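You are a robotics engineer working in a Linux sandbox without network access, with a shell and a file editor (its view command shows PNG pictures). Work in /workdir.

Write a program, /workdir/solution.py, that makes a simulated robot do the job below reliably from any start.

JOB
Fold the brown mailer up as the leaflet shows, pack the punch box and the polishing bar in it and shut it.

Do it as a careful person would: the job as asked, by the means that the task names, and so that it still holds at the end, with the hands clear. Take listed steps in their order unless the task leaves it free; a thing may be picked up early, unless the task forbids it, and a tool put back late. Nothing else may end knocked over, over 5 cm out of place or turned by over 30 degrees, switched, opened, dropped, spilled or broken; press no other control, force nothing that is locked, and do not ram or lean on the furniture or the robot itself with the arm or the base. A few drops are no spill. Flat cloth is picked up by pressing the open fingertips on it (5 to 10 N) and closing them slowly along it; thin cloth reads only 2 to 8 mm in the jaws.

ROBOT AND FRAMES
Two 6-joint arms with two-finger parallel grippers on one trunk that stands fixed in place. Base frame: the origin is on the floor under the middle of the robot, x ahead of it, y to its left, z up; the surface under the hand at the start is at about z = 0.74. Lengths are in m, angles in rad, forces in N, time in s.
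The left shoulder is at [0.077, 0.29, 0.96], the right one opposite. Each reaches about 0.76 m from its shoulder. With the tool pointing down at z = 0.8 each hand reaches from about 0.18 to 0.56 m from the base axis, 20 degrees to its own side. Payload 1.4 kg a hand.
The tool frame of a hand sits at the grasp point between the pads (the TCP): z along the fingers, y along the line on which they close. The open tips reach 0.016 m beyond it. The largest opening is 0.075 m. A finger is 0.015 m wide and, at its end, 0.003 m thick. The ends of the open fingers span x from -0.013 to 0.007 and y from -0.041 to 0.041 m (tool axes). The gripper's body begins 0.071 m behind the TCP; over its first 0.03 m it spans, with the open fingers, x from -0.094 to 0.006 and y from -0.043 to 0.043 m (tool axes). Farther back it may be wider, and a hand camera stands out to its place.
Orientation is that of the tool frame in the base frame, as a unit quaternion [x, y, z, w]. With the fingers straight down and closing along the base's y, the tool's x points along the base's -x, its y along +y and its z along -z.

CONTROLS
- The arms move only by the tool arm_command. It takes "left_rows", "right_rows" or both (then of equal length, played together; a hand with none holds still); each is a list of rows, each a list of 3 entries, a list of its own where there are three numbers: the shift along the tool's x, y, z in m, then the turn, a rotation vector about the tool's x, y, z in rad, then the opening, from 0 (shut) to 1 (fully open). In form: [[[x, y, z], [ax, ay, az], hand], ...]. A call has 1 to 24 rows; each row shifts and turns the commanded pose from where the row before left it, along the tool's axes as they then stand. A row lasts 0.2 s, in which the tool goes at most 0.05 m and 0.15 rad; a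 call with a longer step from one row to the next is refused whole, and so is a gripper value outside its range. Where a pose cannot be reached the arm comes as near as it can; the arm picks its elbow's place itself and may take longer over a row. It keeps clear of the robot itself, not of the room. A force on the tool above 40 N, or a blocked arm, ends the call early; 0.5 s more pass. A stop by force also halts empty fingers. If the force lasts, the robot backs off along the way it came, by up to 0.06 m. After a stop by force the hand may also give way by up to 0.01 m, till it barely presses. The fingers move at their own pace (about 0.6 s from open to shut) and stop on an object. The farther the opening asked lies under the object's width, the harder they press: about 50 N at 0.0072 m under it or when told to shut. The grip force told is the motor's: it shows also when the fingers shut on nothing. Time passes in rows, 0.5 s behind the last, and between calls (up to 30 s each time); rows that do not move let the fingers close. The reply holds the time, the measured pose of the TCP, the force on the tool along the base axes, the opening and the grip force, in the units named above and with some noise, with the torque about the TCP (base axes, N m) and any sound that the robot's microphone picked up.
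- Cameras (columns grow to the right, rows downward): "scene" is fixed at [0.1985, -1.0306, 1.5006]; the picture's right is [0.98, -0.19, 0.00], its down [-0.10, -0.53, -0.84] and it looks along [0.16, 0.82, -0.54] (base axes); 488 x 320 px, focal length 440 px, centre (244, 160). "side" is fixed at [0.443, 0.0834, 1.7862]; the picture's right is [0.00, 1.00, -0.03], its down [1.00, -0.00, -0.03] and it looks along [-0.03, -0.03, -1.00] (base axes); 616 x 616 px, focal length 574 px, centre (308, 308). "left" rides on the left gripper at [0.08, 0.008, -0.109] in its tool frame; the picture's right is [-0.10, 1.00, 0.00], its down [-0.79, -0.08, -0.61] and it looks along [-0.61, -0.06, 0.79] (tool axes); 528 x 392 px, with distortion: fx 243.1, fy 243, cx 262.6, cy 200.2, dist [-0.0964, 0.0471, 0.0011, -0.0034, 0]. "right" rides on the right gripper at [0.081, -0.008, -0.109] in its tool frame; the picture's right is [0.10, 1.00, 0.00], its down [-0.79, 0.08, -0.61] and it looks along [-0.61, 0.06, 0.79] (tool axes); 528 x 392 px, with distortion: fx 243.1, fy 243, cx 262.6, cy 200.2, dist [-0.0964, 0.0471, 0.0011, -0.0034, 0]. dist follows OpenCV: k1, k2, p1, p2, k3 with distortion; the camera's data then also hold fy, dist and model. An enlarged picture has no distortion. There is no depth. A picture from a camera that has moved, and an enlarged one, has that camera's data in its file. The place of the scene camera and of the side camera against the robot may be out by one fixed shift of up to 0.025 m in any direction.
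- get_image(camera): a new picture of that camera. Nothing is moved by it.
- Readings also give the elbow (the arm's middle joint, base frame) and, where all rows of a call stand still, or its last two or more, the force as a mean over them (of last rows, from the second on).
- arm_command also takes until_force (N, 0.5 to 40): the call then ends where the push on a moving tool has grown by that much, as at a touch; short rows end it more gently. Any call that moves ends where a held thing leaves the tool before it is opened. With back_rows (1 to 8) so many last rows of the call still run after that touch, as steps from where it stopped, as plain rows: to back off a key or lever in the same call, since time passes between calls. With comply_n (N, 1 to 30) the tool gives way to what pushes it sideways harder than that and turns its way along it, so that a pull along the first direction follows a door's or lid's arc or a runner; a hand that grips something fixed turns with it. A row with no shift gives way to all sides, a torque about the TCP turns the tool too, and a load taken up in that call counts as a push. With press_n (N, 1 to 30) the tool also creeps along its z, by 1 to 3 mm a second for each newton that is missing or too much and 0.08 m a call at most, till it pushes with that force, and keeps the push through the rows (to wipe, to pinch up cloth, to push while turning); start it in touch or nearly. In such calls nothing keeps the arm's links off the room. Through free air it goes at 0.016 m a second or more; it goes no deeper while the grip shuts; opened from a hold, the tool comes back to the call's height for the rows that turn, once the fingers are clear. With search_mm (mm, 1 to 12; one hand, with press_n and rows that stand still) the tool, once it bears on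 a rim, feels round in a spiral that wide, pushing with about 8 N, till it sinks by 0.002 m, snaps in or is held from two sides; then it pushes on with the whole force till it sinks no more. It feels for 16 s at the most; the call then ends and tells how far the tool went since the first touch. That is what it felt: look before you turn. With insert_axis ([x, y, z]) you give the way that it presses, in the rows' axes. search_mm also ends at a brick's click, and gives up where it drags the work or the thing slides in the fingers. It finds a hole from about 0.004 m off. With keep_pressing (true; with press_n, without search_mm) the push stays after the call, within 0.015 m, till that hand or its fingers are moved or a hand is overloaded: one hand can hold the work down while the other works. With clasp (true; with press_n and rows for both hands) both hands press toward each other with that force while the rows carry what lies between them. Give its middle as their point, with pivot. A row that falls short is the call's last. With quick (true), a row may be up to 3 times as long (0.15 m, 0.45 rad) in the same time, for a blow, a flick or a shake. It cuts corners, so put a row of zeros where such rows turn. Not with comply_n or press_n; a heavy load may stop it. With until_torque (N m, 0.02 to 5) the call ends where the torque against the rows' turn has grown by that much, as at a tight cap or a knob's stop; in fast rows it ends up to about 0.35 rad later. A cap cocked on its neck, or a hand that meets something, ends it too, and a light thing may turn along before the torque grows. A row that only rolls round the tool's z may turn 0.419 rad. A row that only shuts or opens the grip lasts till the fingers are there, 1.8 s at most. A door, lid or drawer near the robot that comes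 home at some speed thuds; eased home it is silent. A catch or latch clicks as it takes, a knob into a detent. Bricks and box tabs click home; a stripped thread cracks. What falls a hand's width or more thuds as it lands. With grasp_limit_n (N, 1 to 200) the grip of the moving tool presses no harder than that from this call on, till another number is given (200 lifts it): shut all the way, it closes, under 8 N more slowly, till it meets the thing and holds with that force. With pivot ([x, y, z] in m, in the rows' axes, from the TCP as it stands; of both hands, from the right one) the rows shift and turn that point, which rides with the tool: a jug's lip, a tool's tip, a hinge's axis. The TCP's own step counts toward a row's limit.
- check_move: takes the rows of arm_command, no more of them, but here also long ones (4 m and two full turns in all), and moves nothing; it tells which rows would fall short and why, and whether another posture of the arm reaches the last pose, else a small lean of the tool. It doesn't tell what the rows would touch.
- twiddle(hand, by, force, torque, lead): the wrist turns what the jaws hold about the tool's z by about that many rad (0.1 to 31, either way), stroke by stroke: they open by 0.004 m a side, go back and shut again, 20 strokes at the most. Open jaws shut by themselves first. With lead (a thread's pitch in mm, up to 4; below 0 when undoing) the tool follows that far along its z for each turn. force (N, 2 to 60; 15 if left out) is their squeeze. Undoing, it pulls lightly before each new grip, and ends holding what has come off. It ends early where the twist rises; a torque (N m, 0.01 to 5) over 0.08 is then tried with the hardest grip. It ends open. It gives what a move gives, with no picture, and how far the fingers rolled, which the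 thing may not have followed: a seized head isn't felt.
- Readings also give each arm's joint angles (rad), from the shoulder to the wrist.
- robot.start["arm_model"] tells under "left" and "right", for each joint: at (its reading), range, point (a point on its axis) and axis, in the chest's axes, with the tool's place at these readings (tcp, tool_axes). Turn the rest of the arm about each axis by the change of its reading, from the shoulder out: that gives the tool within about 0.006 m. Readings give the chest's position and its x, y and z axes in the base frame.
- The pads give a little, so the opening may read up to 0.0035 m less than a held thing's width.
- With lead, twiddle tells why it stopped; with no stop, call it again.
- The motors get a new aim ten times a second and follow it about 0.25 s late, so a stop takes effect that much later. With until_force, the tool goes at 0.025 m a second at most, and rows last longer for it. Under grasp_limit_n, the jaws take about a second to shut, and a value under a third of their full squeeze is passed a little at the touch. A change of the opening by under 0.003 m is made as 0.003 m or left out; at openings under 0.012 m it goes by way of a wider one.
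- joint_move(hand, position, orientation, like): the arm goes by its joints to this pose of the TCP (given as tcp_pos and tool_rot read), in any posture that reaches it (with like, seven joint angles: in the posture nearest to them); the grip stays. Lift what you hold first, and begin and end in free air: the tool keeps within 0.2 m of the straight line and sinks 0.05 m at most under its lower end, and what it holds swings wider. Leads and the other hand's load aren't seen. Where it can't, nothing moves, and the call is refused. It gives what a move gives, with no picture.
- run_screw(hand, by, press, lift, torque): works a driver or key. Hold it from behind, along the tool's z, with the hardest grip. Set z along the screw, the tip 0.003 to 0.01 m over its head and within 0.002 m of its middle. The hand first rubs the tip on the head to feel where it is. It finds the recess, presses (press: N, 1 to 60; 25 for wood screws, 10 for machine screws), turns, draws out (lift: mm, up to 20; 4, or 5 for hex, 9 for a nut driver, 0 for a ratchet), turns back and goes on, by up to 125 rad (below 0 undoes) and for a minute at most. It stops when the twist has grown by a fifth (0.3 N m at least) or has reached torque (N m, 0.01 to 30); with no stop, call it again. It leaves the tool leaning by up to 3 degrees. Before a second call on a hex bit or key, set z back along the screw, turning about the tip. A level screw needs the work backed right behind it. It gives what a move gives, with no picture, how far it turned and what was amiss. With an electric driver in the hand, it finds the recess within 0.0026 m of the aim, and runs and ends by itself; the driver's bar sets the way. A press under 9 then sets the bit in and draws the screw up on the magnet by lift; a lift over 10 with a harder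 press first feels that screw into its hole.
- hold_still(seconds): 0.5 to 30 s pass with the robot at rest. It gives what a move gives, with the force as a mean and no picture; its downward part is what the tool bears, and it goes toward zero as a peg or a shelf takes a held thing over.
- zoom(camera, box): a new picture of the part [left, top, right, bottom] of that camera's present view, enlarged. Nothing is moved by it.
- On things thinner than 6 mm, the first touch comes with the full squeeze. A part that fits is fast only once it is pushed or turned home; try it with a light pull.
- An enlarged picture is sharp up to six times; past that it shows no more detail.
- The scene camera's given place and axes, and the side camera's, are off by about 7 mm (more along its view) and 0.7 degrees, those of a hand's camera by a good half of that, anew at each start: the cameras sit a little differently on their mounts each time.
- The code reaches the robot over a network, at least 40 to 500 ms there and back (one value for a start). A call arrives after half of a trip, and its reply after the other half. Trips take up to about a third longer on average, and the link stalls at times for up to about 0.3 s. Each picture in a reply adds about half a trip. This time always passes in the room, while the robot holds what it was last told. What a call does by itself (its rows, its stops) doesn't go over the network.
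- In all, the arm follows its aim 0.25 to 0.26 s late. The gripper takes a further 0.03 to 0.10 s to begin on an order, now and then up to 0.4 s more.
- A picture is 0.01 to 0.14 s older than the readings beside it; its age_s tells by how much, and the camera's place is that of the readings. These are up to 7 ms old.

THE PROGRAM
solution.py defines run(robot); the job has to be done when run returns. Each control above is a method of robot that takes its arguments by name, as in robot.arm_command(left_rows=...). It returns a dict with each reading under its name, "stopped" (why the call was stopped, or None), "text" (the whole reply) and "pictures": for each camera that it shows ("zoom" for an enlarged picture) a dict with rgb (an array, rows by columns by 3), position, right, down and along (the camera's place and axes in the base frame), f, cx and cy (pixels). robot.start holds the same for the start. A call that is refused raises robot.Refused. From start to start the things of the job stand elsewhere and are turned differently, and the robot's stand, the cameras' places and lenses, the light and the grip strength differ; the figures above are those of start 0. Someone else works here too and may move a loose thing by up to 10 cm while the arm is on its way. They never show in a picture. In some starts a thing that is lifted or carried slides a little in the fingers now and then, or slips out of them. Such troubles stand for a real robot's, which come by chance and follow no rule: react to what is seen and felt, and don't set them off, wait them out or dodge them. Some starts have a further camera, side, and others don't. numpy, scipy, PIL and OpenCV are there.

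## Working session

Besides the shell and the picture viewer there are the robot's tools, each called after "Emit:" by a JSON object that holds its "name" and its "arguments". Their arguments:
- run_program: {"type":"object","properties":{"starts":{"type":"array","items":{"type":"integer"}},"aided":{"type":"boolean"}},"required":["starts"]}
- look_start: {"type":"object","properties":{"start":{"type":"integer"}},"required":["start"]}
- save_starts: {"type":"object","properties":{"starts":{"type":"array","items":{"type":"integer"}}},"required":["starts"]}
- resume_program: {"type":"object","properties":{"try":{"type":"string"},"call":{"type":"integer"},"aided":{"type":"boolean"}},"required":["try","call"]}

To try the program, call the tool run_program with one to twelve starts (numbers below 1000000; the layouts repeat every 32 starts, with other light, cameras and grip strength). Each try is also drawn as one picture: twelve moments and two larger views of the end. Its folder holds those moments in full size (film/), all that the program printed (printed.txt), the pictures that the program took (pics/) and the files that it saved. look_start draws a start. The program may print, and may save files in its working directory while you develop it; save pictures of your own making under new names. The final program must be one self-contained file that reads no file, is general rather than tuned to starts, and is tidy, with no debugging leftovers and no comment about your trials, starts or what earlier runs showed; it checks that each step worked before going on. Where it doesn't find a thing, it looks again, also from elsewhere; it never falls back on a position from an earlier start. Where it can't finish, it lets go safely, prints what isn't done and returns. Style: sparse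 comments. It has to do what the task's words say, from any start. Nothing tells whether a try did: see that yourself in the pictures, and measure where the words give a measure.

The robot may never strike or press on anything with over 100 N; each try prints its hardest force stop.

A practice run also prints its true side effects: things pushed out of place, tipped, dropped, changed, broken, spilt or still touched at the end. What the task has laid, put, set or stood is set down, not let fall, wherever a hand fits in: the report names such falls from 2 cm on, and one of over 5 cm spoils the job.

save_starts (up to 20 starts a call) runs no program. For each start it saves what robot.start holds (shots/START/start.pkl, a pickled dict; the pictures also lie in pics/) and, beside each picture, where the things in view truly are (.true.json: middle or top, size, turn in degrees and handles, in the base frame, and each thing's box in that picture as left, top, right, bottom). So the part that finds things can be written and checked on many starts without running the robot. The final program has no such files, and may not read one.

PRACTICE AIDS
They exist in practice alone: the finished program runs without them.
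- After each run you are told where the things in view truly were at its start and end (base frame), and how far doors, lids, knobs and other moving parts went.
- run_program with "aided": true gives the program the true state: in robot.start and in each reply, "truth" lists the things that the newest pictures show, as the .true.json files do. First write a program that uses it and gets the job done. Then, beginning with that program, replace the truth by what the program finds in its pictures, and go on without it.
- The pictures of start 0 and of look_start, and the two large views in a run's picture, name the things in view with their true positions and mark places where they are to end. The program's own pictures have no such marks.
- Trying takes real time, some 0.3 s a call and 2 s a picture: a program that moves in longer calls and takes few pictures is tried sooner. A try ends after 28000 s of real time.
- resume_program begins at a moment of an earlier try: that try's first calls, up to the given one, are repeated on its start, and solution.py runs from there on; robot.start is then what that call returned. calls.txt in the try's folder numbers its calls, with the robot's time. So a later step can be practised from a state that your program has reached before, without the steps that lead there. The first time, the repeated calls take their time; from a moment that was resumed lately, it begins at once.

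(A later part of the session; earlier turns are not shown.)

```bash
cd /workdir; sed -n 1,450p src/g_job.py
```

```text
# ---------------------------------------------------------------- the job

def ends(hand, *panels):
    return [panel + hand.name[0].upper() for panel in panels]


def lid_grip(m, force=ZERO):
    return m.grip('lid', 56, 150, 212, -1, force)


def across_wall(m, lean, tilt):
    """Tool axes with the jaws across a side wall; the tool leans in from the side and away from the robot."""
    down, back = m.dir(-sin(lean), 0, -cos(lean)), m.dir(0, 1, 0)
    return axes_of(down * sin(tilt) - back * cos(tilt), down * cos(tilt) + back * sin(tilt))


def jaw_on(point, normal, axes, opening, gap, push):
    """The finger that lies toward +opening touches a face at this point and pushes against its normal."""
    corner = axes[:, 0] * (1.5 - 5.5 * np.clip(axes[:, 0] @ normal / .08, -1, 1)) + opening * (gap / 2 + 3 * (opening @ normal < 0))
    return Way(point - corner / 1e3, axes, gap, -push * normal)


def vee(m, lid, tuck, tilt, force, reach=32, clear=0):
    """The jaws astride the corner of lid and tuck flap: one fingertip on the flap, the other on the lid or clear of it."""
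    bent = m.to(lid=lid, tuck=tuck)
    across, down, aside = m.dir(0, cos(tilt), sin(tilt)), m.dir(0, sin(tilt), -cos(tilt)), m.dir(1, 0, 0)
    axes = axes_of(down * sin(50) + aside * cos(50), down * cos(50) - aside * sin(50))
    point, normal = bent.at(25, 198 + reach, -1.5, 'tuck'), bent.dir(0, 0, -1, 'lid')
    gap = (bent.at(0, 198, -1.5, 'lid') - point) @ normal / (across @ normal) * 1e3 + clear
    return Way(point + across * gap / 2e3 - axes[:, 0] * .007, axes, gap, m.dir(0, -force[1], -force[0]))


def item_grip(pose, flip, lean, tilt):
    axes = about(UP, pose[2] + flip) @ about(AHEAD, tilt) @ about(LEFT, -lean) @ DOWN
    return Way(vec(*pose[:2], TABLE + .007 + .009 * abs(sin(tilt))) + axes[:, 2] * (.006, .006, 0), axes)


class Job(Scout):
    def __init__(self, robot):
        super().__init__(robot)
        self.held = self.lid_hand = self.taken = None
        self.rounds = 0

    def middle(self):
        """y of the work: off the robot's middle where the table leaves little room for an item on one side."""
        return sum(hand.side * np.clip(self.widths[hand] - .38, -.05, 0) for hand in self.hands)

    def home(self, x=.44, y=None, turn=0):
        """A pose with the front wall toward the robot."""
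        return vec(x + max(0, self.edge - .38), self.middle() if y is None else y, turn - 90)

    def stations(self):
        """Poses with the lid toward the lid hand: to begin, to fold the front wall and to fold the back wall."""
        x, side = np.clip(self.edge + .13, .405, .455), self.lid_hand.side
        return [vec(x, self.middle() - .02 * side, 90 - 90 * side), vec(x, self.middle() - .1 * side, 90 - 70 * side),
                vec(np.clip(x, .415, .435), .7 * self.middle() + .04 * side, 90 - 122 * side)]

    # Small moves

    def press(self, hand, point, axes, force):
        tip = point + UP * HALF_CARD - tip_corner(axes, UP)
        self.travel(hand, Way(tip + UP * .035, axes, 0))
        hand.line(Way(tip + UP * .012))
        hand.line(Way(tip), Way(force=force), step=.006)
        self.go()

    def enter(self, hand, way, gap, offset):
        self.travel(hand, Way(way.tip + offset, way.axes, gap))
        hand.line(Way(way.tip), step=.015)

    def pinch(self, hand, way, gap, offset):
        self.enter(hand, way, gap, offset)
        hand.pause(5, gap=0)
        self.go()
        if not 1.2 < hand.opening < 7:
            raise Trouble(f'the {hand.name} hand missed the card')

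    def sweep(self, hand, m, flap, contact, angle, end, radius, push, most):
        """Pushes a flap round its crease; the push follows what the flap turns out to need."""
        aside, last = 0, angle
        for _ in range(16):
            goal = min(end, max(angle + 17, 28))
            for step in np.linspace(last, goal, 2 + int(abs(goal - last) / 9))[1:]:
                bent = m.to(**{flap: step})
                ahead, out = bent.dir(0, 0, 1, flap), bent.dir(flap != 'tuck', flap == 'tuck', 0, flap)
                force = ahead * push * np.interp(step, (0, 17, 32, 60), (0, 1, 1, .68)) + out * aside
                hand.line(replace(contact(step), force=force), step=.01)
            self.braced(hand)
            lag, slope = hand.lag(), hand.jacobian(hand.measured)
            angle, last = goal + np.degrees(np.arctan2(lag @ ahead, radius + lag @ out)), goal
            if angle > end - 5:
                return push * .68
            give = slope / STIFFNESS @ slope.T
            push = np.clip(push - np.clip(.7 * (lag @ ahead) / (ahead @ give @ ahead), -1.2, 1.5), .5, most)
            aside = np.clip(.7 * aside - .35 * (lag @ out) / (out @ give @ out), -1, 1)
        raise Trouble(f'the {flap} does not give')

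    # Holding the mailer by its lid

    def hold_lid(self, hand, pose):
        """The hand takes the lid, unless it has it, and carries the mailer to the pose."""
        if self.holder is not hand:
            if self.holder:
                self.carry(self.home())
                self.let_go()
                self.look()
            self.fetch(self.home())
            self.held = self.mailer.of(hand)
            way = lid_grip(self.held)
            self.pinch(hand, way, 34, -.07 * way.axes[:, 2])
            self.holder = hand
        self.carry(pose)

    def carry(self, pose):
        self.retire(self.other(self.holder))
        if self.holder.way.force.any():
            self.holder.line(lid_grip(self.held, -UP))
        self.holder.line(*[lid_grip(self.held.to(self.held.toward(pose, part))) for part in np.arange(1, 7) / 6], step=.015)
        self.go()
        self.held, self.mailer = self.held.to(pose), self.mailer.to(pose)

    def upright(self):
        """Raises back wall and lid into one upright plane and presses the mailer on the table.

        The hand also pushes forward, or the lid's spring would tip the box back.
        """
        hand, m, lid, back = self.holder, self.held, self.held['lid'], self.held.dir(0, 1, 0)
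        if not self.firm:
            hand.line(lid_grip(m.to(back=88, lid=lid + 7), -UP), lid_grip(m.to(back=92, lid=lid + 5), -4 * UP), step=.008)
        hand.line(Way(force=-14 * UP - 2 * back), lid_grip(m.to(back=92, lid=6), -14 * UP - 3 * back),
                  lid_grip(m.to(back=92, lid=-3), -14 * UP - 3.4 * back), step=.008)
        self.go()
        for _ in range(4):
            behind = hand.lag() @ back
            if self.firm and behind < .001:
                shift = back * max(behind - .003, -.008)
                m, self.mailer = (each.to(each.pose + shift) for each in (m, self.mailer))
                hand.line(hand.way.shifted(shift), Way())
            elif not self.firm and abs(behind) > .0025:
                hand.pause(3, force=hand.way.force - np.clip(behind * 120, -.6, 1) * back)
            self.go()
        self.held, self.mailer = m.to(back=89, lid=11), self.mailer.to(back=89, lid=0)

    def square_back(self):
        """Sets the back wall upright by sight; aslant, it would hold its ear in the way of the side wall."""
        hand, back = self.holder, self.held.dir(0, 1, 0)
        for _ in range(5):
            if self.glance() <= SEEN or 87 < self.mailer['back'] < 92:
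                break
            short = np.clip(89.5 - self.mailer['back'], -4, 6)
            hand.line(Way(hand.way.tip - back * short / 1e3, force=hand.way.force - back * short * .12), Way(), Way(), Way())
            self.go()
        self.held = self.held.to(self.mailer.pose)

    def let_go(self):
        if self.holder:
            self.holder.withdraw(.08, 34)
            self.go()
            self.holder, self.mailer = None, self.mailer.to(lid=9)

    # Laying the blank out

    def lay_out(self):
        """Turns the blank's lid to the nearer side, with the items out of the way."""
        self.lid_hand = self.left if abs(wrap(self.mailer.pose[2])) < 90 else self.right
        self.clear_table()
        self.look()
        for _ in range(14):
            goal = self.stations()[0]
            if abs(wrap(goal[2] - self.mailer.pose[2])) < 7 and norm(self.mailer.to(goal).at(0, 20, 0) - self.mailer.at(0, 20, 0)) < .015:
                self.clear_table()
                return self.look()
            self.drag()
            self.look(moving=False)
        raise Trouble('the blank does not follow the fingers')

    def drag(self):
        """One stroke of two fingertips on the blank. It slips under them, so they go farther than it has to."""
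        m, goal = self.mailer, self.stations()[0]
        middle, turn = m.at(0, 20, 0), wrap(goal[2] - m.pose[2])
        off = m.to(goal).at(0, 20, 0) - middle
        turn, off = np.clip(turn * 1.7 + np.clip(turn * 2, -12, 12), -80, 80), off * min(1.5, .1 / norm(off))

        def stroke(hand, part, span):
            points = [middle + off * k + about(UP, turn * part * (k - .5)) @ LEFT * span * hand.side for k in np.linspace(0, 1, 16)]
            options = [[Way(point, hand.aim(*aim)) for point in points] for aim in ((45, 25), (30, 40), (75, 25), (80, 40))]
            return next((ways for ways in options if self.ease(hand, *ways[::5]) > .05), None)

        plans = ([stroke(hand, part, span) for hand in self.hands] for span in (.085, .07) for part in (1, .6, .2))
        strokes = next((plan for plan in plans if all(plan)), None)
        if strokes is None:
            raise Trouble('the blank is out of reach')
        for hand, ways in zip(self.hands, strokes):
            self.press(hand, ways[0].tip, ways[0].axes, -5 * UP)
        for hand, ways in zip(self.hands, strokes):
            offset = hand.way.tip - ways[0].tip
            hand.line(*[Way(b.tip + offset, force=2.2 * unit(b.tip - a.tip) - 5 * UP) for a, b in zip(ways, ways[1:])])
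        self.go()
        for hand in self.hands:
            hand.shift(UP * .04)
            hand.pause(3, gap=OPEN)
        self.go()
        self.mailer = m.to(m.pose + (*off[:2] * .65, turn * .5))

    def fetch(self, pose):
        """Brings a mailer that has strayed back to the pose: by its front wall, once that stands."""
        def path(part, hand, w, heading, camera):
            m = self.mailer.of(hand)
            return [m.to(m.toward(pose, part * k)).grip('front', w, -80, heading, camera, -UP) for k in np.linspace(0, 1, 9)]

        def worth(option):
            hand, ways = option[1], path(*option)
            approach = [ways[0].shifted(-back * ways[0].axes[:, 2]) for back in (0, .03, .06)]
            ease = self.ease(hand, *ways[::2], *approach, ways[-1].shifted(-.06 * ways[-1].axes[:, 2]))
            if ease < .02:
                return -1
            room = self.clearance(hand, hand.balls(np.array([hand.reach(way) for way in approach]), 30)).min()
            return option[0] + min(ease, .2) + 200 * min(room - .004, 0) - abs(option[2]) * .001

        for _ in range(4):
            if self.holder or self.mailer.near(pose, .035, 12) or self.mailer['lid'] > 45:
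                return
            if self.mailer['front'] < 30:
                return self.lay_out()
            self.retire(*self.hands)
            option = max(itertools.product((1, .6, .3), self.hands, (25, 40, -25), (122, 105, 90, 70), (1, -1)), key=worth)
            if worth(option) < 0:
                return
            (part, hand), ways = option[:2], path(*option)
            self.pinch(hand, ways[0], 30, -.05 * ways[0].axes[:, 2])
            hand.line(*ways, step=.015)
            self.settle(hand)
            self.mailer = self.mailer.to(self.mailer.toward(pose, part))
            hand.withdraw(.06, 22)
            self.go()
            self.look()

    # Front and back wall

    def crease_lid(self):
        """Bends the lid up a little, by pushing on the tuck flap's cut edge, so that fingers fit under it."""
        self.lay_out()
        hand, other = self.lid_hand, self.other(self.lid_hand)
        m = self.mailer.of(hand)
        self.press(other, m.at(0, 85, 0), other.aim(90, 30, 90), m.dir(0, 4, -17))

        def edge(lid, beyond=0, force=None):
            return Way(m.to(lid=lid).at(0, 249.5 + beyond, -1, 'tuck') + m.dir(0, .003, 0), force=force)

        start = max(0, m['lid'] - 1)
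        self.travel(hand, Way(edge(start, 7).tip + UP * .035, hand.aim(90, 4, 90), 0))
        hand.line(edge(start, 7).shifted(UP * .012))
        hand.line(edge(start, 7).shifted(-.002 * UP), edge(start, -8).shifted(-.001 * UP), edge(start, 0, m.dir(0, -9, -2.5)), step=.004)
        self.go()
        for angles in ((2, 5, 8, 12), (16, 20, 25), (30, 36), (42, 48)):
            hand.line(*[edge(lid, 0, m.to(lid=lid).dir(0, -9, min(1.6, lid * .08), 'lid')) for lid in angles if lid > start], step=.008)
            self.go()
        hand.line(edge(35, 0, m.dir(0, -3, 0)), edge(25, 10, ZERO), edge(25, 30))
        self.go()
        other.shift(UP * .06)
        self.go()
        self.mailer = m.to(lid=15)

    def fold_front(self):
        """One hand rocks the blank by its raised lid; the other takes the front wall and bends it well over."""
        hand, other = self.lid_hand, self.other(self.lid_hand)
        start, bend, leave = self.stations()
        self.fetch(start if self.mailer['front'] < 30 else bend)
        m = self.mailer.of(hand)

        def grip(front, pose=None, lift=0, push=0, heading=100):
            return m.to(pose, lift=lift, front=front).grip('front', 30, -72, heading, 1, -push * UP)

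        if m['front'] < 30:
            self.travel(hand, Way(m.at(0, 150, 25, 'lid'), hand.aim(70, 30), 0))
            hand.line(Way(m.at(0, 150, 4)), Way(force=-6 * UP), step=.006)
            self.go()
            self.mailer = m.to(rock=-m['lid'], lift=m['lid'])
            self.pinch(other, grip(30, lift=20.5, heading=110), 57, m.dir(0, -.06, 0))
            self.mailer = m
            hand.shift(UP * .07)
            self.retire(hand)
            other.line(grip(40, lift=8, heading=110), grip(50, push=5, heading=108), grip(60, push=5, heading=105), step=.01)
        else:
            way = grip(m['front'])
            self.retire(hand)
            self.pinch(other, way, 30, -.05 * way.axes[:, 2])
        first = max(60, m['front'])
        other.line(*[grip(first + (90 - first) * k, m.toward(bend, k), push=3) for k in np.linspace(0, 1, 8)], step=.02)
        other.line(*[grip(front, bend, push=6) for front in (100, 110, 120, 128, 134, 138)], step=.01)
        self.wait(7)
        other.line(*[grip(front, bend, push=2) for front in (125, 110, 95, 80)])
        other.line(*[grip(80, m.to(bend).toward(leave, k), push=1) for k in np.arange(1, 10) / 9], step=.02)
        self.settle(other)
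        other.withdraw(.06, 22)
        self.go()
        self.mailer = m.to(leave, front=80)

    def fold_back(self):
        """One hand takes the tuck flap and swings the back wall over, then turns the front toward the robot."""
        hand, other = self.lid_hand, self.other(self.lid_hand)
        self.fetch(self.stations()[2])
        m = self.mailer.of(hand)
        self.press(other, m.of(other).at(130, 0, 0), other.aim(76, 55, 60), -11 * UP)

        def grip(back, lid, force=ZERO, pose=None):
            return m.to(pose, back=back, lid=lid, tuck=0).grip('tuck', -10, 215, -140, -1, force)

        way = Way(m.at(-10, 215, 0, 'tuck'), grip(max(30, m['back'] + m['lid']), 0).axes)
        self.pinch(hand, way, 45, m.dir(.03, .052, 0, 'tuck'))
        steps = zip((18, 25, 35, 45, 55, 65, 75, 85, 95, 105, 115, 122), (14, 16, 18, 18, 18, 18, 16, 16, 14, 14, 12, 12))
        hand.line(*[grip(back, lid, m.to(back=back).dir(0, 0, 1.8, 'back')) for back, lid in steps if back > m['back']])
        hand.line(Way(force=m.dir(0, -1, -3.5)))
        self.go()
        self.mailer = m.to(back=115, lid=12)
        other.withdraw(.05)
        self.retire(other)
        hand.line(*[grip(back, lid, m.dir(0, -.5, -4.5)) for back, lid in ((128, 10), (134, 8), (140, 6), (144, 4))])
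        self.wait(7)
        hand.line(*[grip(back, 12, UP * (82 - back) / 16) for back in (130, 115, 100, 90, 84)])
        self.go()
        hand.line(*[grip(84, 12, pose=m.toward(self.home(), k)) for k in np.arange(1, 10) / 9], step=.015)
        self.settle(hand)
        hand.withdraw(.06, 30)
        self.go()
        self.mailer = m.to(self.home(), back=77, lid=17)

    # Ears and side walls

    def open_ears(self, hand):
        return [ear for ear in ('front_ear', 'back_ear') if self.angle(hand, ear) < 78]

    def fold_ears(self, hand):
        """The other hand steadies the front wall while this one pushes the ears on its side well over."""
        other = self.other(hand)
        self.fetch(self.home())
        steady = self.mailer.of(other)

        def grip(front, push, pose=None):
            return steady.to(pose, front=front).grip('front', 38, -80, 122, 1, -push * UP)

        way = grip(steady['front'], 0)
        self.pinch(other, way, 30, -.05 * way.axes[:, 2])
        pose = steady.pose if steady.near(self.home(), .015, 6) else self.home()
        other.line(*[grip(85, 1, steady.toward(pose, k)) for k in np.linspace(0, 1, 5)], grip(85, 7, pose), step=.015)
        self.go()
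        self.mailer = steady.to(pose, front=85)
        if pose is not steady.pose:
            self.holder = other
            self.look()
            self.holder = None
        for ear in self.open_ears(hand):
            self.fold_ear(hand, ear)
        other.line(grip(steady['front'], 1, pose))
        other.withdraw(.07, 22)
        hand.shift(UP * .05)
        self.go()

    def fold_ear(self, hand, ear):
        m, front = self.mailer.of(hand), ear == 'front_ear'

        def contact(angle, push=0):
            bent = m.to(**{ear: angle})
            normal = bent.dir(0, 0, -1, ear)
            axes = hand.aim(np.interp(angle, (0, 90, 150), (65, 60, 72) if front else (80, 60, 58)), 52,
                            np.interp(angle, (90, 140), (90, 102)))
            height = -66 if front else np.interp(angle, (90, 146), (63, 56))
            point = bent.at(np.interp(angle, (60, 140), (109, 105)), height, -1.5, ear)
            return Way(point - tip_corner(axes, normal), axes, 0, -push * normal)

        start = m[ear] - 22
        self.enter(hand, contact(start), 0, m.dir(.04, 0, .012))
        for angles in ((-5, 8, 20, 35), (50, 65, 80, 95), (110, 125, 137, 146)):
            hand.line(*[contact(angle, np.interp(angle - m[ear], (0, 17), (0, 2.7))) for angle in angles if angle > start], step=.008)
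            self.go()
        self.wait(4)
        hand.line(*[contact(angle, np.interp(angle, (85, 150), (0, 2.7))) for angle in (135, 120, 105, 90, 75)], step=.015)
        hand.shift(m.dir(.045, 0, .03))
        self.go()
        self.mailer = m.to(**{ear: 90})

    def fold_side(self, hand):
        other, panels = self.other(hand), ends(hand, 'outer', 'top', 'inner')
        curled = self.angle(hand, 'top') + self.angle(hand, 'inner') > 50
        self.clicked = False
        if self.holder is not other or not curled:
            self.hold_lid(other, self.home(turn=4 * other.side))
            self.look()
        if not curled:
            self.roll(hand, self.mailer.of(hand))
        else:
            if not other.way.force.any():
                self.upright()
            self.square_back()
            self.roll_again(hand, self.mailer.of(hand))
        self.mailer = self.mailer.of(hand).to(outer=90, top=90, inner=90, front_ear=90, back_ear=90)
        self.seat(hand, self.mailer)
        if not self.clicked:
            self.look(panels, moving=False)
        if self.angle(hand, 'outer') > 83:
            self.lock(hand, self.mailer.of(hand))
            self.mailer, self.rounds = self.mailer.to(front=88), self.rounds + 1

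    def locked(self, hand):
        """A side wall is fast if it stands by itself and its tab has clicked, or if it has stood through three rounds."""
        standing = self.angle(hand, 'outer') > 83
        fast = standing and (self.clicked or self.rounds > 2)
        self.rounds = self.rounds if standing and not fast else 0
        if fast:
            self.firm += ends(hand, 'outer', 'top', 'inner', 'front_ear', 'back_ear')
            self.mailer = self.mailer.to(**dict.fromkeys(self.firm, 90))
        return fast

    def roll(self, hand, m):
        """Gets a finger under the side's three panels, raises them and rolls them over the ears."""
        def contact(angles, v, lean, tilt, gap, push, reach=38):
            bent = m.to(**dict(zip(('outer', 'top', 'inner'), angles)))
            return jaw_on(bent.at(144.2 + reach, v, -1.5, 'inner'), bent.dir(0, 0, -1, 'inner'), across_wall(m, lean, tilt),
                          m.dir(-cos(lean), 0, sin(lean)), gap, push)

        self.holder.line(*[lid_grip(self.held.to(rock=rock)) for rock in (0, 8, 16)])
        self.go()
        self.mailer = m.to(rock=14)
        self.enter(hand, Way(m.at(190, 24, 6), across_wall(m, 55, 0)), 0, m.dir(.035, 0, 0))
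        self.go()
        hand.line(contact((12, 1, 1), 22, 55, 0, 0, 1, 44), step=.008)
        self.holder.line(*[lid_grip(self.held.to(rock=rock)) for rock in (8, 0)])
        self.go()
        self.mailer, self.held = (each.to(each.pose - m.dir(0, .004, 0)) for each in (m, self.held))
        self.upright()
        self.mailer = self.mailer.to(outer=10, top=5, inner=4)
        self.square_back()
        m = self.mailer
        hand.line(*[contact((outer, 5, 4), v, lean, tilt, 0, 1.7) for outer, v, lean, tilt in (
            (25, 18, 55, 4), (40, 13, 55, 10), (55, 9, 52, 16), (70, 4, 48, 21), (88, 0, 45, 25))], step=.015)
        self.go()
        hand.line(*[contact((90, 8, 6), 0, lean, 27, gap, 2, reach)
                    for lean, gap, reach in zip((44, 43, 42, 41, 40, 40), range(10, 70, 10), range(36, 18, -3))])
        self.go()
        for top, lean, tilt in (25, 40, 29), (45, 38, 32), (65, 35, 35), (80, 33, 38), (88, 32, 38):
            way = contact((92, top, 10), 0, lean, tilt, 64, 3.5, 21)
            hand.line(replace(way, force=way.force if top < 70 else -3.5 * UP), step=.012)
        self.go()
        hand.line(*[contact((91, 90, inner), 0, lean, 39, gap, 3.5, reach)
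                    for inner, lean, gap, reach in ((16, 30, 62, 29), (24, 24, 56, 35), (35, 16, 47, 36), (48, 10, 38, 36))], step=.012)
        self.go()

    def roll_again(self, hand, m):
        """Takes a side that has sprung back between the open jaws; the outer finger raises it."""
        def contact(outer, lean, tilt, gap, push, reach):
```

```bash
cd /workdir; sed -n 450,880p src/g_job.py
```

```text
        def contact(outer, lean, tilt, gap, push, reach):
            bent = m.to(outer=outer)
            return jaw_on(bent.at(78 + reach, 0, -1.5, 'outer'), bent.dir(0, 0, -1, 'outer'), across_wall(m, lean, tilt),
                          m.dir(cos(lean), 0, -sin(lean)), gap, push)

        outer = m['outer']
        if outer < 35:
            self.enter(hand, contact(max(3, outer - 12), 55, 10, 0, 0, 52), 0, m.dir(.04, 0, .005))
            hand.line(*[contact(angle, 55, 20, 0, push, 50) for angle, push in ((30, 1.5), (50, 2), (70, 2), (92, 2), (70, 1), (30, 0))],
                      step=.01)
            hand.shift(m.dir(.04, 0, .01))
            self.go()
            outer = 48
            self.mailer = m.to(outer=outer)
        way = contact(outer - 12, 52, 25, OPEN - 1, 0, 36)
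        self.enter(hand, way, way.gap, -.07 * way.axes[:, 2])
        hand.line(*[contact(outer + (91 - outer) * k, 52 - 10 * k, 25 + 9 * k, OPEN - 1, 1.5, 36 - 8 * k) for k in (0, .35, .7, 1)], step=.008)
        self.go()
        hand.line(*[contact(91, lean, 38, gap, 1, reach) for lean, gap, reach in ((33, 64, 25), (22, 52, 25), (10, 40, 27))], step=.008)
        hand.line(Way(force=-2.5 * UP))
        self.go()

    def seat(self, hand, m):
        """Squeezes inner and outer wall together, then strokes lightly down them to draw the tab into its slot."""
        def astride(width, height, push=0, gap=None):
            return Way(m.at(79.5 - width / 2, 0, height), across_wall(m, 0, 36), gap, push * m.dir(0, .28, -1))

        hand.line(astride(33, 29, 2, 33), astride(25, 25, 1, 25), Way())
        self.go()
        for height in (22, 15, 14, 13):
            hand.line(astride(20, height + 1, gap=0), astride(12, height))
            hand.pause(6)
            self.go(grasp_limit_n=40)
            if hand.opening < 11:
                break
            hand.line(astride(24, 22, gap=27), Way(), Way(), astride(24, 15, 2), Way())
            self.go()
        for gap in (9.2, 9.6, 9.3):
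            hand.line(astride(10, 22, gap=20), Way(), Way(), astride(10, 20), Way())
            self.go(grasp_limit_n=200)
            hand.pause(5, gap=gap)
            self.go()
            hand.line(astride(10, 14, 20), Way(), Way(), astride(10, 14))
            self.go()
            if self.clicked:
                break
        hand.line(astride(20, 16, gap=30), astride(50, 30, gap=70), Way(), step=.01)
        hand.withdraw(.07)
        self.go()

    def lock(self, hand, m):
        """Presses on the wall's top till the tab clicks, and once more to drive it home."""
        axes, out = across_wall(m, 0, 34), m.dir(1, 0, 0)
        tip = m.at(72, -6, 61) - tip_corner(axes, UP)
        self.travel(hand, Way(tip + UP * .03, axes, 0))
        for _ in range(4):
            caught = self.clicked
            hand.line(Way(tip + UP * .012))
            hand.line(Way(tip), Way(force=m.dir(0, 6, -25)), Way(), step=.006)
            self.go()
            lag = hand.lag()
            hand.shift(UP * .012)
            if lag[2] < -.009:
                tip = tip - out * np.copysign(.004, lag @ out)
            elif caught:
                break
        hand.shift(UP * .03)
        self.go()

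    # The items

    def grips(self, hand, pose, leans, tilts):
        """The ways (flip, lean, tilt) to take an item at this pose, the best first."""
        def worth(option):
            way = item_grip(pose, *option)
            ease = self.ease(hand, way, way.shifted(UP * .07), *[way.shifted(-back * way.axes[:, 2]) for back in (.03, .07)])
            return ease if ease < .02 else min(ease, .2) + 1 - .008 * abs(option[2] - tilts[0]) - .002 * abs(option[1] - leans[0])

        rated = [(worth(option), option) for option in itertools.product((0, 180), leans, tilts)]
        return [option for value, option in sorted(rated, reverse=True) if value > .02]

    def packing_grips(self, hand, pose):
        return self.grips(hand, pose, (35, 31), np.array([-6, 0, -11]) * hand.side)

    def pick(self, hand, name, option):
        """Looks at an item from just over it, takes it and lifts it. Tells whether it was there."""
        pose = self.items[name]
        way = item_grip(pose, *option)
        over = Way(way.tip - .07 * way.axes[:, 2], way.axes, OPEN)
        self.travel(hand, over)
        hand.pause(2)
        self.go()
        seen, score = find_item(self.picture(hand.name), name, pose[:2], (.04, .04))
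        if score < .3:
            seen = self.locate(name, near=pose)
            self.travel(hand, over)
        seen[2] = pose[2] + wrap(seen[2] - pose[2], 180)
        self.items[name], way = seen, item_grip(seen, *option)
        if (norm(seen[:2] - pose[:2]) > .03 or abs(seen[2] - pose[2]) > 20
                or self.ease(hand, way, way.shifted(-.03 * way.axes[:, 2])) < -.01):
            return False
        hand.line(*[Way(way.tip - back * way.axes[:, 2], way.axes, 56) for back in (.03, .012, .006, .003, 0)], step=.012)
        hand.pause(5, gap=0)
        self.go(grasp_limit_n=30)
        if not 30 < hand.opening < 43:
            hand.withdraw(.06, 60)
            self.go(grasp_limit_n=200)
            return False
        axes, middle, half = item_box(name, self.items.pop(name))
        self.taken = name, seen, way
        places = middle + np.linspace(-1, 1, 5)[:, None] * axes[:, 0] * (half[0] - .012)
        hand.load = np.c_[(places - way.tip) @ way.axes + TCP_TO_TIP, np.full(5, .02)]
        hand.shift(UP * .03, step=.015)
        self.go()
        return True

    def set_down(self, hand, way):
        hand.line(way, Way(force=-3 * UP), Way(), step=.005)
        self.go()
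        if hand.opening < 12:
            raise Trouble('an item slipped out of the fingers')
        hand.pause(3, gap=44, force=ZERO)
        hand.load = hand.load[:0]
        self.go(grasp_limit_n=200)

    def lay(self, hand, name, pose, way):
        self.travel(hand, replace(way, gap=0).shifted(UP * .03))
        hand.line(way.shifted(UP * .01))
        self.set_down(hand, way)
        self.items[name] = pose
        hand.shift(UP * .05)
        self.go()

    def needed(self):
        """Boxes round the table space that the mailer and the hands will sweep."""
        start, bend, leave = self.stations()
        boxes, last = [], self.mailer.to(front=self.mailer['front'])
        for goal, creases in (start, {}), (bend, {'front': 90}), (leave, {}), (self.home(), {'back': 90}):
            moved = [last.to(last.toward(goal, part), **creases) for part in np.linspace(0, 1, 7)]
            boxes += [box for mailer in moved for box in mailer.boxes()]
            last = moved[-1]
        zones = [(self.lid_hand, start, (35, -170), (40, 75)), (self.lid_hand, start, (-10, 255), (40, 30)),
                 (self.lid_hand, leave, (85, 255), (105, 50))] + [(hand, self.home(), (245, 88), (67, 62)) for hand in self.hands]
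        for hand, pose, middle, half in zones:
            m = flat_blank(pose).of(hand)
            boxes.append((m.axes[0], m.at(*middle, 0), vec(*half, 20) / 1e3))
        return boxes

    def spare(self, name, poses, boxes):
        """How far an item at each of the poses is from the boxes."""
        rim = vec(*[(x, y, -.8) for x in np.linspace(-1, 1, 5) for y in (-1, 1)]) * ITEM_HALF[name]
        rims = np.array([middle + rim @ axes.T for axes, middle, _ in (item_box(name, pose) for pose in poses)])
        return np.min([box_distance(rims, boxes[k:k + 40]).min(1) for k in range(0, len(boxes), 40)], 0)

    def parking(self, hand, name, boxes, least):
        """A grip, a pose clear of the boxes from which the item can be packed, and the waypoint that lays it there."""
        low, high = (self.edge, .15), (self.leaflet(), self.widths[hand] - .003)
        poses = vec(*itertools.product(np.arange(self.edge + .02, .7, .015), np.arange(.2, .48, .01), range(-90, 90, 30)))
        extent = np.abs(np.stack([cos(poses[:, 2]), sin(poses[:, 2])], 1))
        extent = extent * ITEM_HALF[name][0] + extent[:, ::-1] * ITEM_HALF[name][1]
        inset = np.minimum(poses[:, :2] - extent - low, high - poses[:, :2] - extent).min(1)
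        poses, inset = poses[inset > 0] * (1, hand.side, 1), inset[inset > 0]
        spare = self.spare(name, poses, boxes)
        order = np.argsort(.04 * norm(poses[:, :2] - self.items[name][:2]) - np.minimum(spare, .035) - np.minimum(inset, .03) / 3)
        options = self.grips(hand, self.items[name], (20, 5, 32, 42, -8, -20), (0, -7, 7, -14, 14))
        for goal in poses[order[spare[order] > least][:200]]:
            if len(self.packing_grips(hand, goal)) > 2:
                for (flip, lean, tilt), turn in itertools.product(options[:12], (0, 180)):
                    way = item_grip(goal, turn, lean, tilt / 2)
                    if self.ease(hand, way, way.shifted(UP * .05)) > .03:
                        return (flip, lean, tilt), goal, way

    def park(self, hand, name, boxes):
        """Moves an item that is too near the boxes, or that cannot be packed from where it lies."""
        boxes = boxes + [item_box(each, pose) for each, pose in self.items.items() if each != name]
        for _ in range(4):
            pose = self.items[name]
            spare = self.spare(name, [pose], boxes)[0] if self.packing_grips(hand, pose) else -1
            if spare > .016 or not (plan := self.parking(hand, name, boxes, spare + .01 if spare > 0 else 0)):
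                return
            option, goal, way = plan
            if self.pick(hand, name, option):
                self.lay(hand, name, goal, way)

    def hand_for(self, name):
        pose = self.items[name] if name in self.items else self.locate(name, near=self.taken[1])
        return self.left if pose[1] > self.mailer.pose[1] else self.right

    def clear_table(self):
        for name in ITEM_HALF:
            self.park(self.hand_for(name), name, self.needed())

    def pack(self, name, level):
        """One hand holds the lid back while the other lays the item in, at this height over the floor."""
        hand = self.hand_for(name)
        other = self.other(hand)
        self.hold_lid(other, self.home(.42, .04 * other.side, -19 * other.side))
        self.upright()
        self.look()
        for _ in range(4):
            self.park(hand, name, self.mailer.boxes())
            options = self.packing_grips(hand, self.items[name])
            if options and self.pick(hand, name, options[0]):
                break
        else:
            raise Trouble(f'the {name} cannot be taken')
        m = self.mailer.of(hand)

        def over(v, height, tilt):
            axes = about(UP, m.pose[2] + 90 + 3 * hand.side) @ about(LEFT, -tilt) @ hand.aim(90, 35)
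            return Way(m.at(-3.5, v, height + 8.5), axes)

        way_in = [over(-60, 110, 14), over(-10, 85, 14), over(3, 55, 12), over(5, level + 14, 8)]
        self.travel(hand, replace(way_in[0], gap=0).shifted(m.dir(.13, -.02, .02)))
        hand.line(way_in[0])
        hand.line(*way_in[1:], step=.013)
        self.set_down(hand, over(5, level, 6.5))
        hand.line(*way_in[::-1], step=.015)
        self.go()

    def packed(self, name):
        return name not in self.items and any(tinted_area(view, name, self.mailer) > 2e-4 for view in self.views)

    # Wings, tuck flap and lid

    def fold_wing(self, hand):
        """Pushes the wing on the hand's side round, then squeezes it against the lid."""
        m = self.mailer.of(hand)
        axes = axes_of(m.dir(cos(72), -sin(72), 0, 'lid'), m.dir(-sin(72), -cos(72), 0, 'lid'))

        def contact(angle, gap=None, push=0):
            bent = m.to(wing=angle)
            return jaw_on(bent.at(98, np.interp(angle, (100, 150), (158, 150)), -1.5, 'wing'), bent.dir(0, 0, -1, 'wing'), axes,
                          m.dir(0, 0, 1, 'lid'), np.interp(angle, (30, 90), (0, 44)) if gap is None else gap, push)

        start = m['wing'] - 22
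        self.enter(hand, contact(start), contact(start).gap, m.dir(.04, 0, -.012))
        push = self.sweep(hand, m, 'wing', contact, start, 105, .031, 3.3, 6)
        hand.line(contact(118, 39, push * .7), contact(130, 33, push * .3), contact(142, 26), contact(152, 20), contact(163, 14), step=.01)
        self.braced(hand)
        self.wait(3)
        hand.line(contact(140, 30), contact(120, 40), contact(100, 46), contact(75, 46), step=.015)
        hand.shift(m.dir(.06, 0, .01))
        self.go()
        self.mailer = m.to(wing=91)

    def offer_lid(self):
        if self.holder is not self.left or not self.mailer.near(self.home(.43, 0, 7), .015, 4):
            self.hold_lid(self.left, self.home(.43, 0, 7))
            self.upright()
            self.look()

    def fold_first_wing(self):
        self.offer_lid()
        self.fold_wing(self.right)

    def pinch_tuck(self, hand, v):
        way = self.mailer.of(hand).grip('tuck', 18, v, -135, -1)
        self.pinch(hand, way, 30, -.06 * way.axes[:, 2])

    def fold_tuck(self):
        """Bends the tuck flap in a pinch, then pushes it farther with the upper finger."""
        self.offer_lid()
        hand, m = self.right, self.mailer.of(self.right)
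        self.pinch_tuck(hand, 230)
        hand.line(*[m.to(tuck=tuck).grip('tuck', 18, 230, -135, -1) for tuck in np.linspace(m['tuck'], 72, 6)], step=.012)
        self.go()
        axes, normal = hand.way.axes, m.to(tuck=72).dir(0, 0, 1, 'tuck')

        def contact(angle, gap=32, push=0):
            bent = m.to(tuck=angle)
            return Way(bent.at(20, 236, -1.5, 'tuck') + normal * gap / 2e3, axes, gap, bent.dir(0, 0, push, 'tuck'))

        hand.line(contact(72, 16, 1.5), contact(70, 32, 2), Way(), step=.006)
        self.braced(hand)
        self.sweep(hand, m, 'tuck', contact, 70, 124, .036, 6.2, 9)
        self.wait(2)
        hand.line(contact(105, 32, 2), contact(85, 32, 1), contact(60, 32), step=.012)
        self.braced(hand)
        hand.withdraw(.05)
        self.go()
        self.mailer = m.to(tuck=73)

    def fold_last_wing(self, hand):
        """With a bent wing the lid offers no hold, so the other hand holds the tuck flap."""
        other = self.other(hand)
        self.fetch(self.home(.43, 0, 4))
        self.pinch_tuck(other, 220)
        other.line(Way(force=-2 * UP), Way(force=-4.6 * UP))
        self.go()
        mailer = self.mailer
        self.let_go()
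        self.mailer = mailer
        self.fold_wing(hand)
        other.withdraw(.05, 34)
        self.go()
        self.mailer = self.mailer.to(lid=8)

    def lower_lid(self, hand, m):
        """Squeezes the tuck flap in and carries the lid down, while the other hand keeps the box from sliding."""
        other, lid, tuck = self.other(hand), m['lid'], m['tuck']
        self.retire(hand)
        self.press(other, m.of(other).at(76, -15, 59.5), other.aim(85, 50, 80), -10 * UP)

        def corner(more, tuck, tilt, *contact):
            return vee(m, lid + more, tuck, min(lid + more + tilt, 28), *contact)

        above = corner(0, tuck, -22, (0, 0), 39, 13).shifted(UP * .012)
        self.enter(hand, above, above.gap, UP * .03)
        self.go()
        steps = (1, tuck, (0, 0), 39, 12), (4, 86, (1, 0), 39, 10), (7, 97, (1.8, -.4), 39, 9), (10, 107, (2.5, -.9), 38, 8)
        hand.line(*[corner(more, angle, -24, *contact) for more, angle, *contact in steps if angle >= tuck], Way(), step=.004)
        hand.line(corner(13, 114, -27, (2.7, -.4), 36, 4), corner(17, 119, -30, (2.3, .8), 34), Way(), Way(), step=.004)
        self.go()
        if hand.opening < hand.way.gap + 5:
            steps = (40, 12, (2.8, 1)), (48, 20, (2.8, .8)), (56, 26, (2.8, .6)), (62, 28, (3, .4)), (68, 28, (3.5, .2))
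            hand.line(*[vee(m, angle, 119, tilt, force) for angle, tilt, force in steps if angle > min(lid + 17, 65)], step=.006)
            self.go()
        if hand.opening > hand.way.gap + 5 or norm(hand.lag()) > .014:
            hand.line(corner(17, 100, -24, (0, 0), 39, 15), corner(5, 70, -22, (0, 0), 39, 15), step=.008)
            hand.shift(UP * .03)
            self.go()
            raise Trouble('the lid does not come down')
        self.mailer = m.to(lid=68, tuck=115)
        other.shift(m.dir(-.015, 0, .03))
        self.go()

    def shut(self):
        """One hand brings the lid down till the tuck flap is in; the other presses it home."""
        hand, other = self.hands
        self.fetch(self.home(.43, 0, 4))
        for each in self.hands:
            if self.angle(each, 'wing') < 82 and self.mailer['lid'] < 25:
                self.fold_last_wing(each)
                self.look(['wingL', 'wingR', 'lid', 'tuck'])
        if lowered := self.mailer['lid'] < 62:
            self.lower_lid(hand, self.mailer.of(hand))
        m, axes = self.mailer.of(other), other.aim(80, 42)

        def on_lid(more, push=0):
            return Way(m.to(lid=min(m['lid'] + more, 91)).at(42, 178, -1.5, 'lid') - tip_corner(axes, UP), axes, 0, -push * UP)

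        self.travel(other, on_lid(-8).shifted(m.dir(.05, 0, .05)))
        other.line(on_lid(-6).shifted(UP * .01))
        other.line(on_lid(2), on_lid(4, 3), step=.006)
        self.go()
        if lowered:
            hand.withdraw(.08, 46)
            self.go()
        other.line(on_lid(14, 4), on_lid(30, 5), on_lid(30, 9), step=.006)
        self.wait(20)
        other.shift(UP * .06)
        self.go()
        self.mailer = m.to(lid=91, tuck=90)

    # The whole

    def recover(self):
        """Lays a held item back and takes the hands off whatever they touch."""
        self.holder = None
        for hand in self.hands:
            hand.cancel()
        for hand in self.hands:
            if len(hand.load) and hand.opening > 12:
                with suppress(Trouble):
                    self.lay(hand, *self.taken)
        with suppress(Trouble):
            for hand in self.hands:
                hand.load = hand.load[:0]
                hand.line(Way(gap=min(OPEN, hand.opening + 25) if hand.opening > 1 else None, force=ZERO))
                hand.pause(2)
                for way in (-.05 * hand.way.axes[:, 2], UP * .04):
                    if self.ease(hand, hand.way.shifted(way)) > 0:
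                        hand.shift(way)
            self.go(grasp_limit_n=200)

    def angle(self, hand, panel):
        return self.mailer.of(hand)[panel]

    def stages(self):
        """The job in the leaflet's order: (goal, action, the panels that it moves, the test that it is done)."""
        yield 'raise the lid', self.crease_lid, ['lid'], lambda: self.mailer['lid'] > 10
        yield 'fold the front wall', self.fold_front, ['front', 'lid'], lambda: self.mailer['front'] > 72
        yield 'fold the back wall', self.fold_back, ['back', 'lid'], lambda: self.mailer['back'] > 68
        for hand in self.hands:
            yield (f'fold the {hand.name} ears', partial(self.fold_ears, hand), ends(hand, 'front_ear', 'back_ear') + ['back'],
                   lambda hand=hand: not self.open_ears(hand))
        for hand in self.right, self.left:
            yield (f'lock the {hand.name} side wall', partial(self.fold_side, hand), ends(hand, 'outer', 'top', 'inner'),
                   partial(self.locked, hand))
        for name, level in ('punch box', 0), ('polishing bar', 17):
            yield f'pack the {name}', partial(self.pack, name, level), ['floor'], partial(self.packed, name)
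        yield 'fold the right wing', self.fold_first_wing, ['wingR'], lambda: self.mailer['wingR'] > 81
        yield 'fold the tuck flap', self.fold_tuck, ['tuck'], lambda: self.mailer['tuck'] > 61
        yield 'fold the left wing', partial(self.fold_last_wing, self.left), ['wingL', 'lid'], lambda: self.mailer['wingL'] > 81
        yield 'shut the lid', self.shut, ['lid', 'tuck', 'wingL', 'wingR'], lambda: self.mailer['lid'] > 86

    def attempt(self, goal, act, *arguments):
        try:
            act(*arguments)
            return True
        except Trouble as trouble:
            print(f'{goal}: {trouble}')
            self.recover()
            return False

    def achieve(self, goal, act, worked=None, done=None):
        """Repeats an action till it has run through or, where there is a test, till a look shows that it has worked."""
        for _ in range(4):
            ran = self.attempt(goal, act)
            if done and not any(self.attempt(goal, self.look, worked) for _ in range(3)):
                break
            if done() if done else ran:
                return True
        return False

    def work(self):
        stages = [('find the blank and the items', self.survey), *self.stages()]
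        while stages and self.achieve(*stages[0]):
            del stages[0]
        if stages:
            print('not done:', ', '.join(stage[0] for stage in stages))
            self.recover()
        any(self.attempt('clear the hands', self.retire, *self.hands) for _ in range(2))


def run(robot):
    Job(robot).work()
```

```bash
cd /workdir; cat dry.py | head -120; cat mk.py
```

```text
"""Kinematic dry run of src: dry.py start[:edge] ...   (env V=1 verbose)"""
exec(open('off.py').read())
import os,json,io,contextlib,traceback
from scipy.spatial import cKDTree
STIFF0=STIFFNESS.copy()
def shell(x,y,z,d=9):
    g=np.stack(np.meshgrid(*[np.linspace(a,b,max(2,int((b-a)/d)+1)) for a,b in(x,y,z)],indexing='ij'),-1)
    m=np.ones(g.shape[:3],bool); m[1:-1,1:-1,1:-1]=False; return g[m]
FIN=[]
for z in np.arange(16,-59,-4.):
    x0=np.interp(-z,(-16,10,30,45,50),(-4,-27,-44,-69,-90)); t=np.interp(-z,(-16,10,30,48),(3,6,13.5,20))
    for x in np.linspace(x0,7,int((7-x0)/7)+2): FIN+=[(x,0,z),(x,t*(1 if x>-30 else .6),z)]
FIN=np.array(FIN)
RIGID=np.vstack([shell((-94,7),(-42,42),(-101,-60),12),[(-43+30*np.cos(a),30*np.sin(a),z) for a in np.arange(0,6.28,.45) for z in range(-200,-100,14)],shell((0,70),(-10,10),(-128,-116),12),shell((66,106),(-26,26),(-138,-106),12)])
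def cloud(side,q,gap):
    p,R,(S,E,J,W,n)=forward(side,q); f=FIN+[0,gap/2,0]; X=np.vstack([f,f*[1,-1,1],RIGID])/1e3
    k=np.cross(unit(W-J),n); E=E+.057*np.cross(unit(J-E),n)
    return p+X@R.T,X[:,2],np.array([[*(a+(c-a)*t),r] for a,c,r,m in((W+.04*k,W+.088*k,.04,3),(W,J,.032,3),(J,E,.046,12)) for t in np.linspace(0,1,m)])
def apart2(a,aa,c,ca):
    ta,tc=cKDTree(a),cKDTree(c)
    return min(ta.query(c,distance_upper_bound=.06)[0].min(),(ta.query(ca[:,:3])[0]-ca[:,3]).min(),(tc.query(aa[:,:3])[0]-aa[:,3]).min(),(np.linalg.norm(aa[:,None,:3]-ca[:,:3],axis=2)-aa[:,3:]-ca[:,3]).min()-.015)
def truth(n):
    T={}
    for f in glob.glob(f'shots/{n}/pics/*.true.json'):
        d=json.load(open(f))
        for t in (d if isinstance(d,list) else d['things']): T[t['name']]=t
    return T
def where(depth=2):
    return '<'.join(f'{f.name}:{f.lineno}' for f in traceback.extract_stack()[::-1] if 'g_job' in f.filename and f.name not in('achieve','work','run','<lambda>'))
class Mock:
    def __init__(s,n,check=True):
        s.start=pickle.load(open(f'shots/{n}/start.pkl','rb')); s.r={k:v for k,v in s.start.items() if k!='pictures'}; s.r['stopped']=None; s.t=s.n=0; s.notes=[]; s.check=check
        s.low={}; s.P={h:(vec(*s.r[h+'_tcp_pos']),Rotation.from_quat(s.r[h+'_tool_rot']).as_matrix()) for h in('left','right')}
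    def arm_command(s,**a):
        bad={}; w=where(); n=len(a.get('left_rows') or a.get('right_rows')); s.n+=1; job=s.job
        def note(k,d,lim):
            if d<lim: bad[k]=min(bad.get(k,9),d)
        for i in range(n):
            for h in job.hands:
                if h.name+'_rows' not in a: continue
                d,t,g=a[h.name+'_rows'][i]; assert np.linalg.norm(d)<=.05 and np.linalg.norm(t)<=.15 and 0<=g<=1
                p,R=s.P[h.name]; s.P[h.name]=p,R=p+R@d,R@rot(t); s.r[h.name+'_tcp_pos']=p; s.r[h.name+'_tool_rot']=Rotation.from_matrix(R).as_quat()
                s.r[h.name+'_opening']=max(g*.075,.036 if len(h.load) or w.startswith('pick') else .002 if w.startswith('pinch') else 0)
            if not s.check: continue
            Q=[inverse(h.side,*s.P[h.name]) for h in job.hands]
            C=[cloud(h.side,q,s.r[h.name+'_opening']*1e3) for h,q in zip(job.hands,Q)]; note('HANDS',apart2(C[0][0],C[0][2],C[1][0],C[1][2]),.008)
            for h,q,(X,z,arm) in zip(job.hands,Q,C):
                if h.name+'_rows' not in a: continue
                note(h.name[0]+' joint',min(joint_room(q),q[2]-ELBOW_BEND-.1),.04); note(h.name[0]+' PLATE',box_distance(X,BODY[:1]).min(),.008); note(h.name[0]+' LEAFLET',box_distance(X,job.room()[-3:]).min(),.0)
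                note(h.name[0]+' table',X[z<-.012,2].min()-.74,.004)
                for k,p in job.items.items():
                    if not w.startswith(('pick','set_down','park')): note(h.name[0]+' ITEM '+k,box_distance(X,[item_box(k,p)]).min(),.01)
                if 'pick' not in w and 'park' not in w: s.low.setdefault(w.split('<')[-1].split(':')[0],[]).append(X[X[:,2]<.766,:2])
        s.t+=.7+.2*n; job.clicked|=w.startswith('lock')
        if bad: s.notes.append(f'{w}: '+', '.join(f'{k} {v*1e3:.0f}' for k,v in bad.items()))
        return dict(s.r)
    def hold_still(s,seconds): s.t+=seconds; return dict(s.r)
class Dry(Job):
    def survey(s):
        s.retire(*s.hands); s.mailer=flat_blank(truepose(list(s.T.values()))); s.edge=s.EDGE; s.widths={s.left:s.W[0]+.004,s.right:s.W[1]+.004}
        s.items={k:vec(*s.T[k]['centre'][:2],s.T[k]['yaw']) for k in ITEM_HALF if s.ITEMS}
    def picture(s,camera,points=None): s.pics+=1
    def recover(s): raise
    def locate(s,name,views=(),near=None): pass
    def packed(s,name): return name not in s.items
    def achieve(s,*a):
        try: return Job.achieve(s,*a)
        except Trouble as e: s.failed=e; raise RuntimeError
    def parking(s,hand,name,boxes,least):
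        p=Job.parking(s,hand,name,boxes,least); s.robot.notes.append(f'park {name[:3]} {least*1e3-5:.0f}->'+(f'{p[1]} {s.spare(name,[p[1]],boxes)[0]*1e3:.0f}' if p else 'NONE')); return p
RNG=np.random.default_rng(int(os.environ.get('SEED',0)))
def track(views,mailer,worked,firm):
    p=float(os.environ.get('P',0)) if worked and not JOB.holder else 0; return mailer.to(mailer.pose+RNG.uniform(-1,1,3)*(.001,.001,.3)*p),.8
def find_item(view,name,*a,**k): return JOB.items[name].copy(),1
EDGES=pickle.load(open('edges.pkl','rb'))
def dry(n,edge=None,check=True,cls=Dry):
    global JOB
    STIFFNESS[:]=STIFF0*1e5
    m=Mock(n,check); JOB=m.job=j=cls(m); j.T=truth(n); j.EDGE=edge or round(EDGES[n][0]-.004,2); j.W=EDGES[n][1:]; j.pics=0; j.ITEMS=True; t0=time.time()
    try:
        j.work()
        m.result='ok'
    except RuntimeError: e=j.failed; m.result=f'FAIL {e} '+'<'.join(f'{f.name}:{f.lineno}' for f in traceback.extract_tb(e.__traceback__)[::-1] if 'g_job' in f.filename and f.name not in('achieve','work'))
    print(n,j.EDGE,m.result,m.n,'calls',round(m.t),'s',j.pics,'pics','cpu',round(time.time()-t0))
    for x in m.notes: print('   ',x)
    return m
if __name__=='__main__':
    for a in sys.argv[1:]: dry(int(a.split(':')[0]),float(a.split(':')[1]) if ':' in a else None,'Q' not in os.environ)
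"""mk.py [final] [key=value ...] [from=run:stage]  -> solution.py"""
import sys,glob,pickle,base64
src=''.join(open(f).read() for f in sorted(glob.glob('/workdir/src/[a-g]*.py'))).rstrip()+'\n'
if sys.argv[1:]==['final']: open('/workdir/solution.py','w').write(src); sys.exit()
cfg={}
for a in sys.argv[1:]:
    k,v=a.split('=')
    if k=='from':
        run,stage=v.split(':'); d,=glob.glob(f'/workdir/runs/{run}*' if '_' not in run else f'/workdir/runs/{run}')
        st=[s for s in pickle.load(open(d+'/log.pkl','rb'))['states'] if s['stage']==int(stage)][0]
        cfg['resume']=base64.b64encode(pickle.dumps(st)).decode(); print('resume',d.split('/')[-1],'call',st['n'])
    elif k=='spoil': cfg[k]={round(pickle.load(open(f'/workdir/shots/{n}/start.pkl','rb'))['left_tcp_pos'][0],4):st for n,st in eval(v).items()}
    elif k=='noside': cfg[k]=[round(pickle.load(open(f'/workdir/shots/{n}/start.pkl','rb'))['left_tcp_pos'][0],4) for n in eval(v+',')]
    else: cfg[k]=eval(v)
off=src[:src.index('# ---------------------------------------------------------------- the job')].count('\n')
open('/workdir/solution.py','w').write(src+f'\nOFFSET = {off}\nCFG = {cfg!r}\n'+open('/workdir/dev/hook.py').read())
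```

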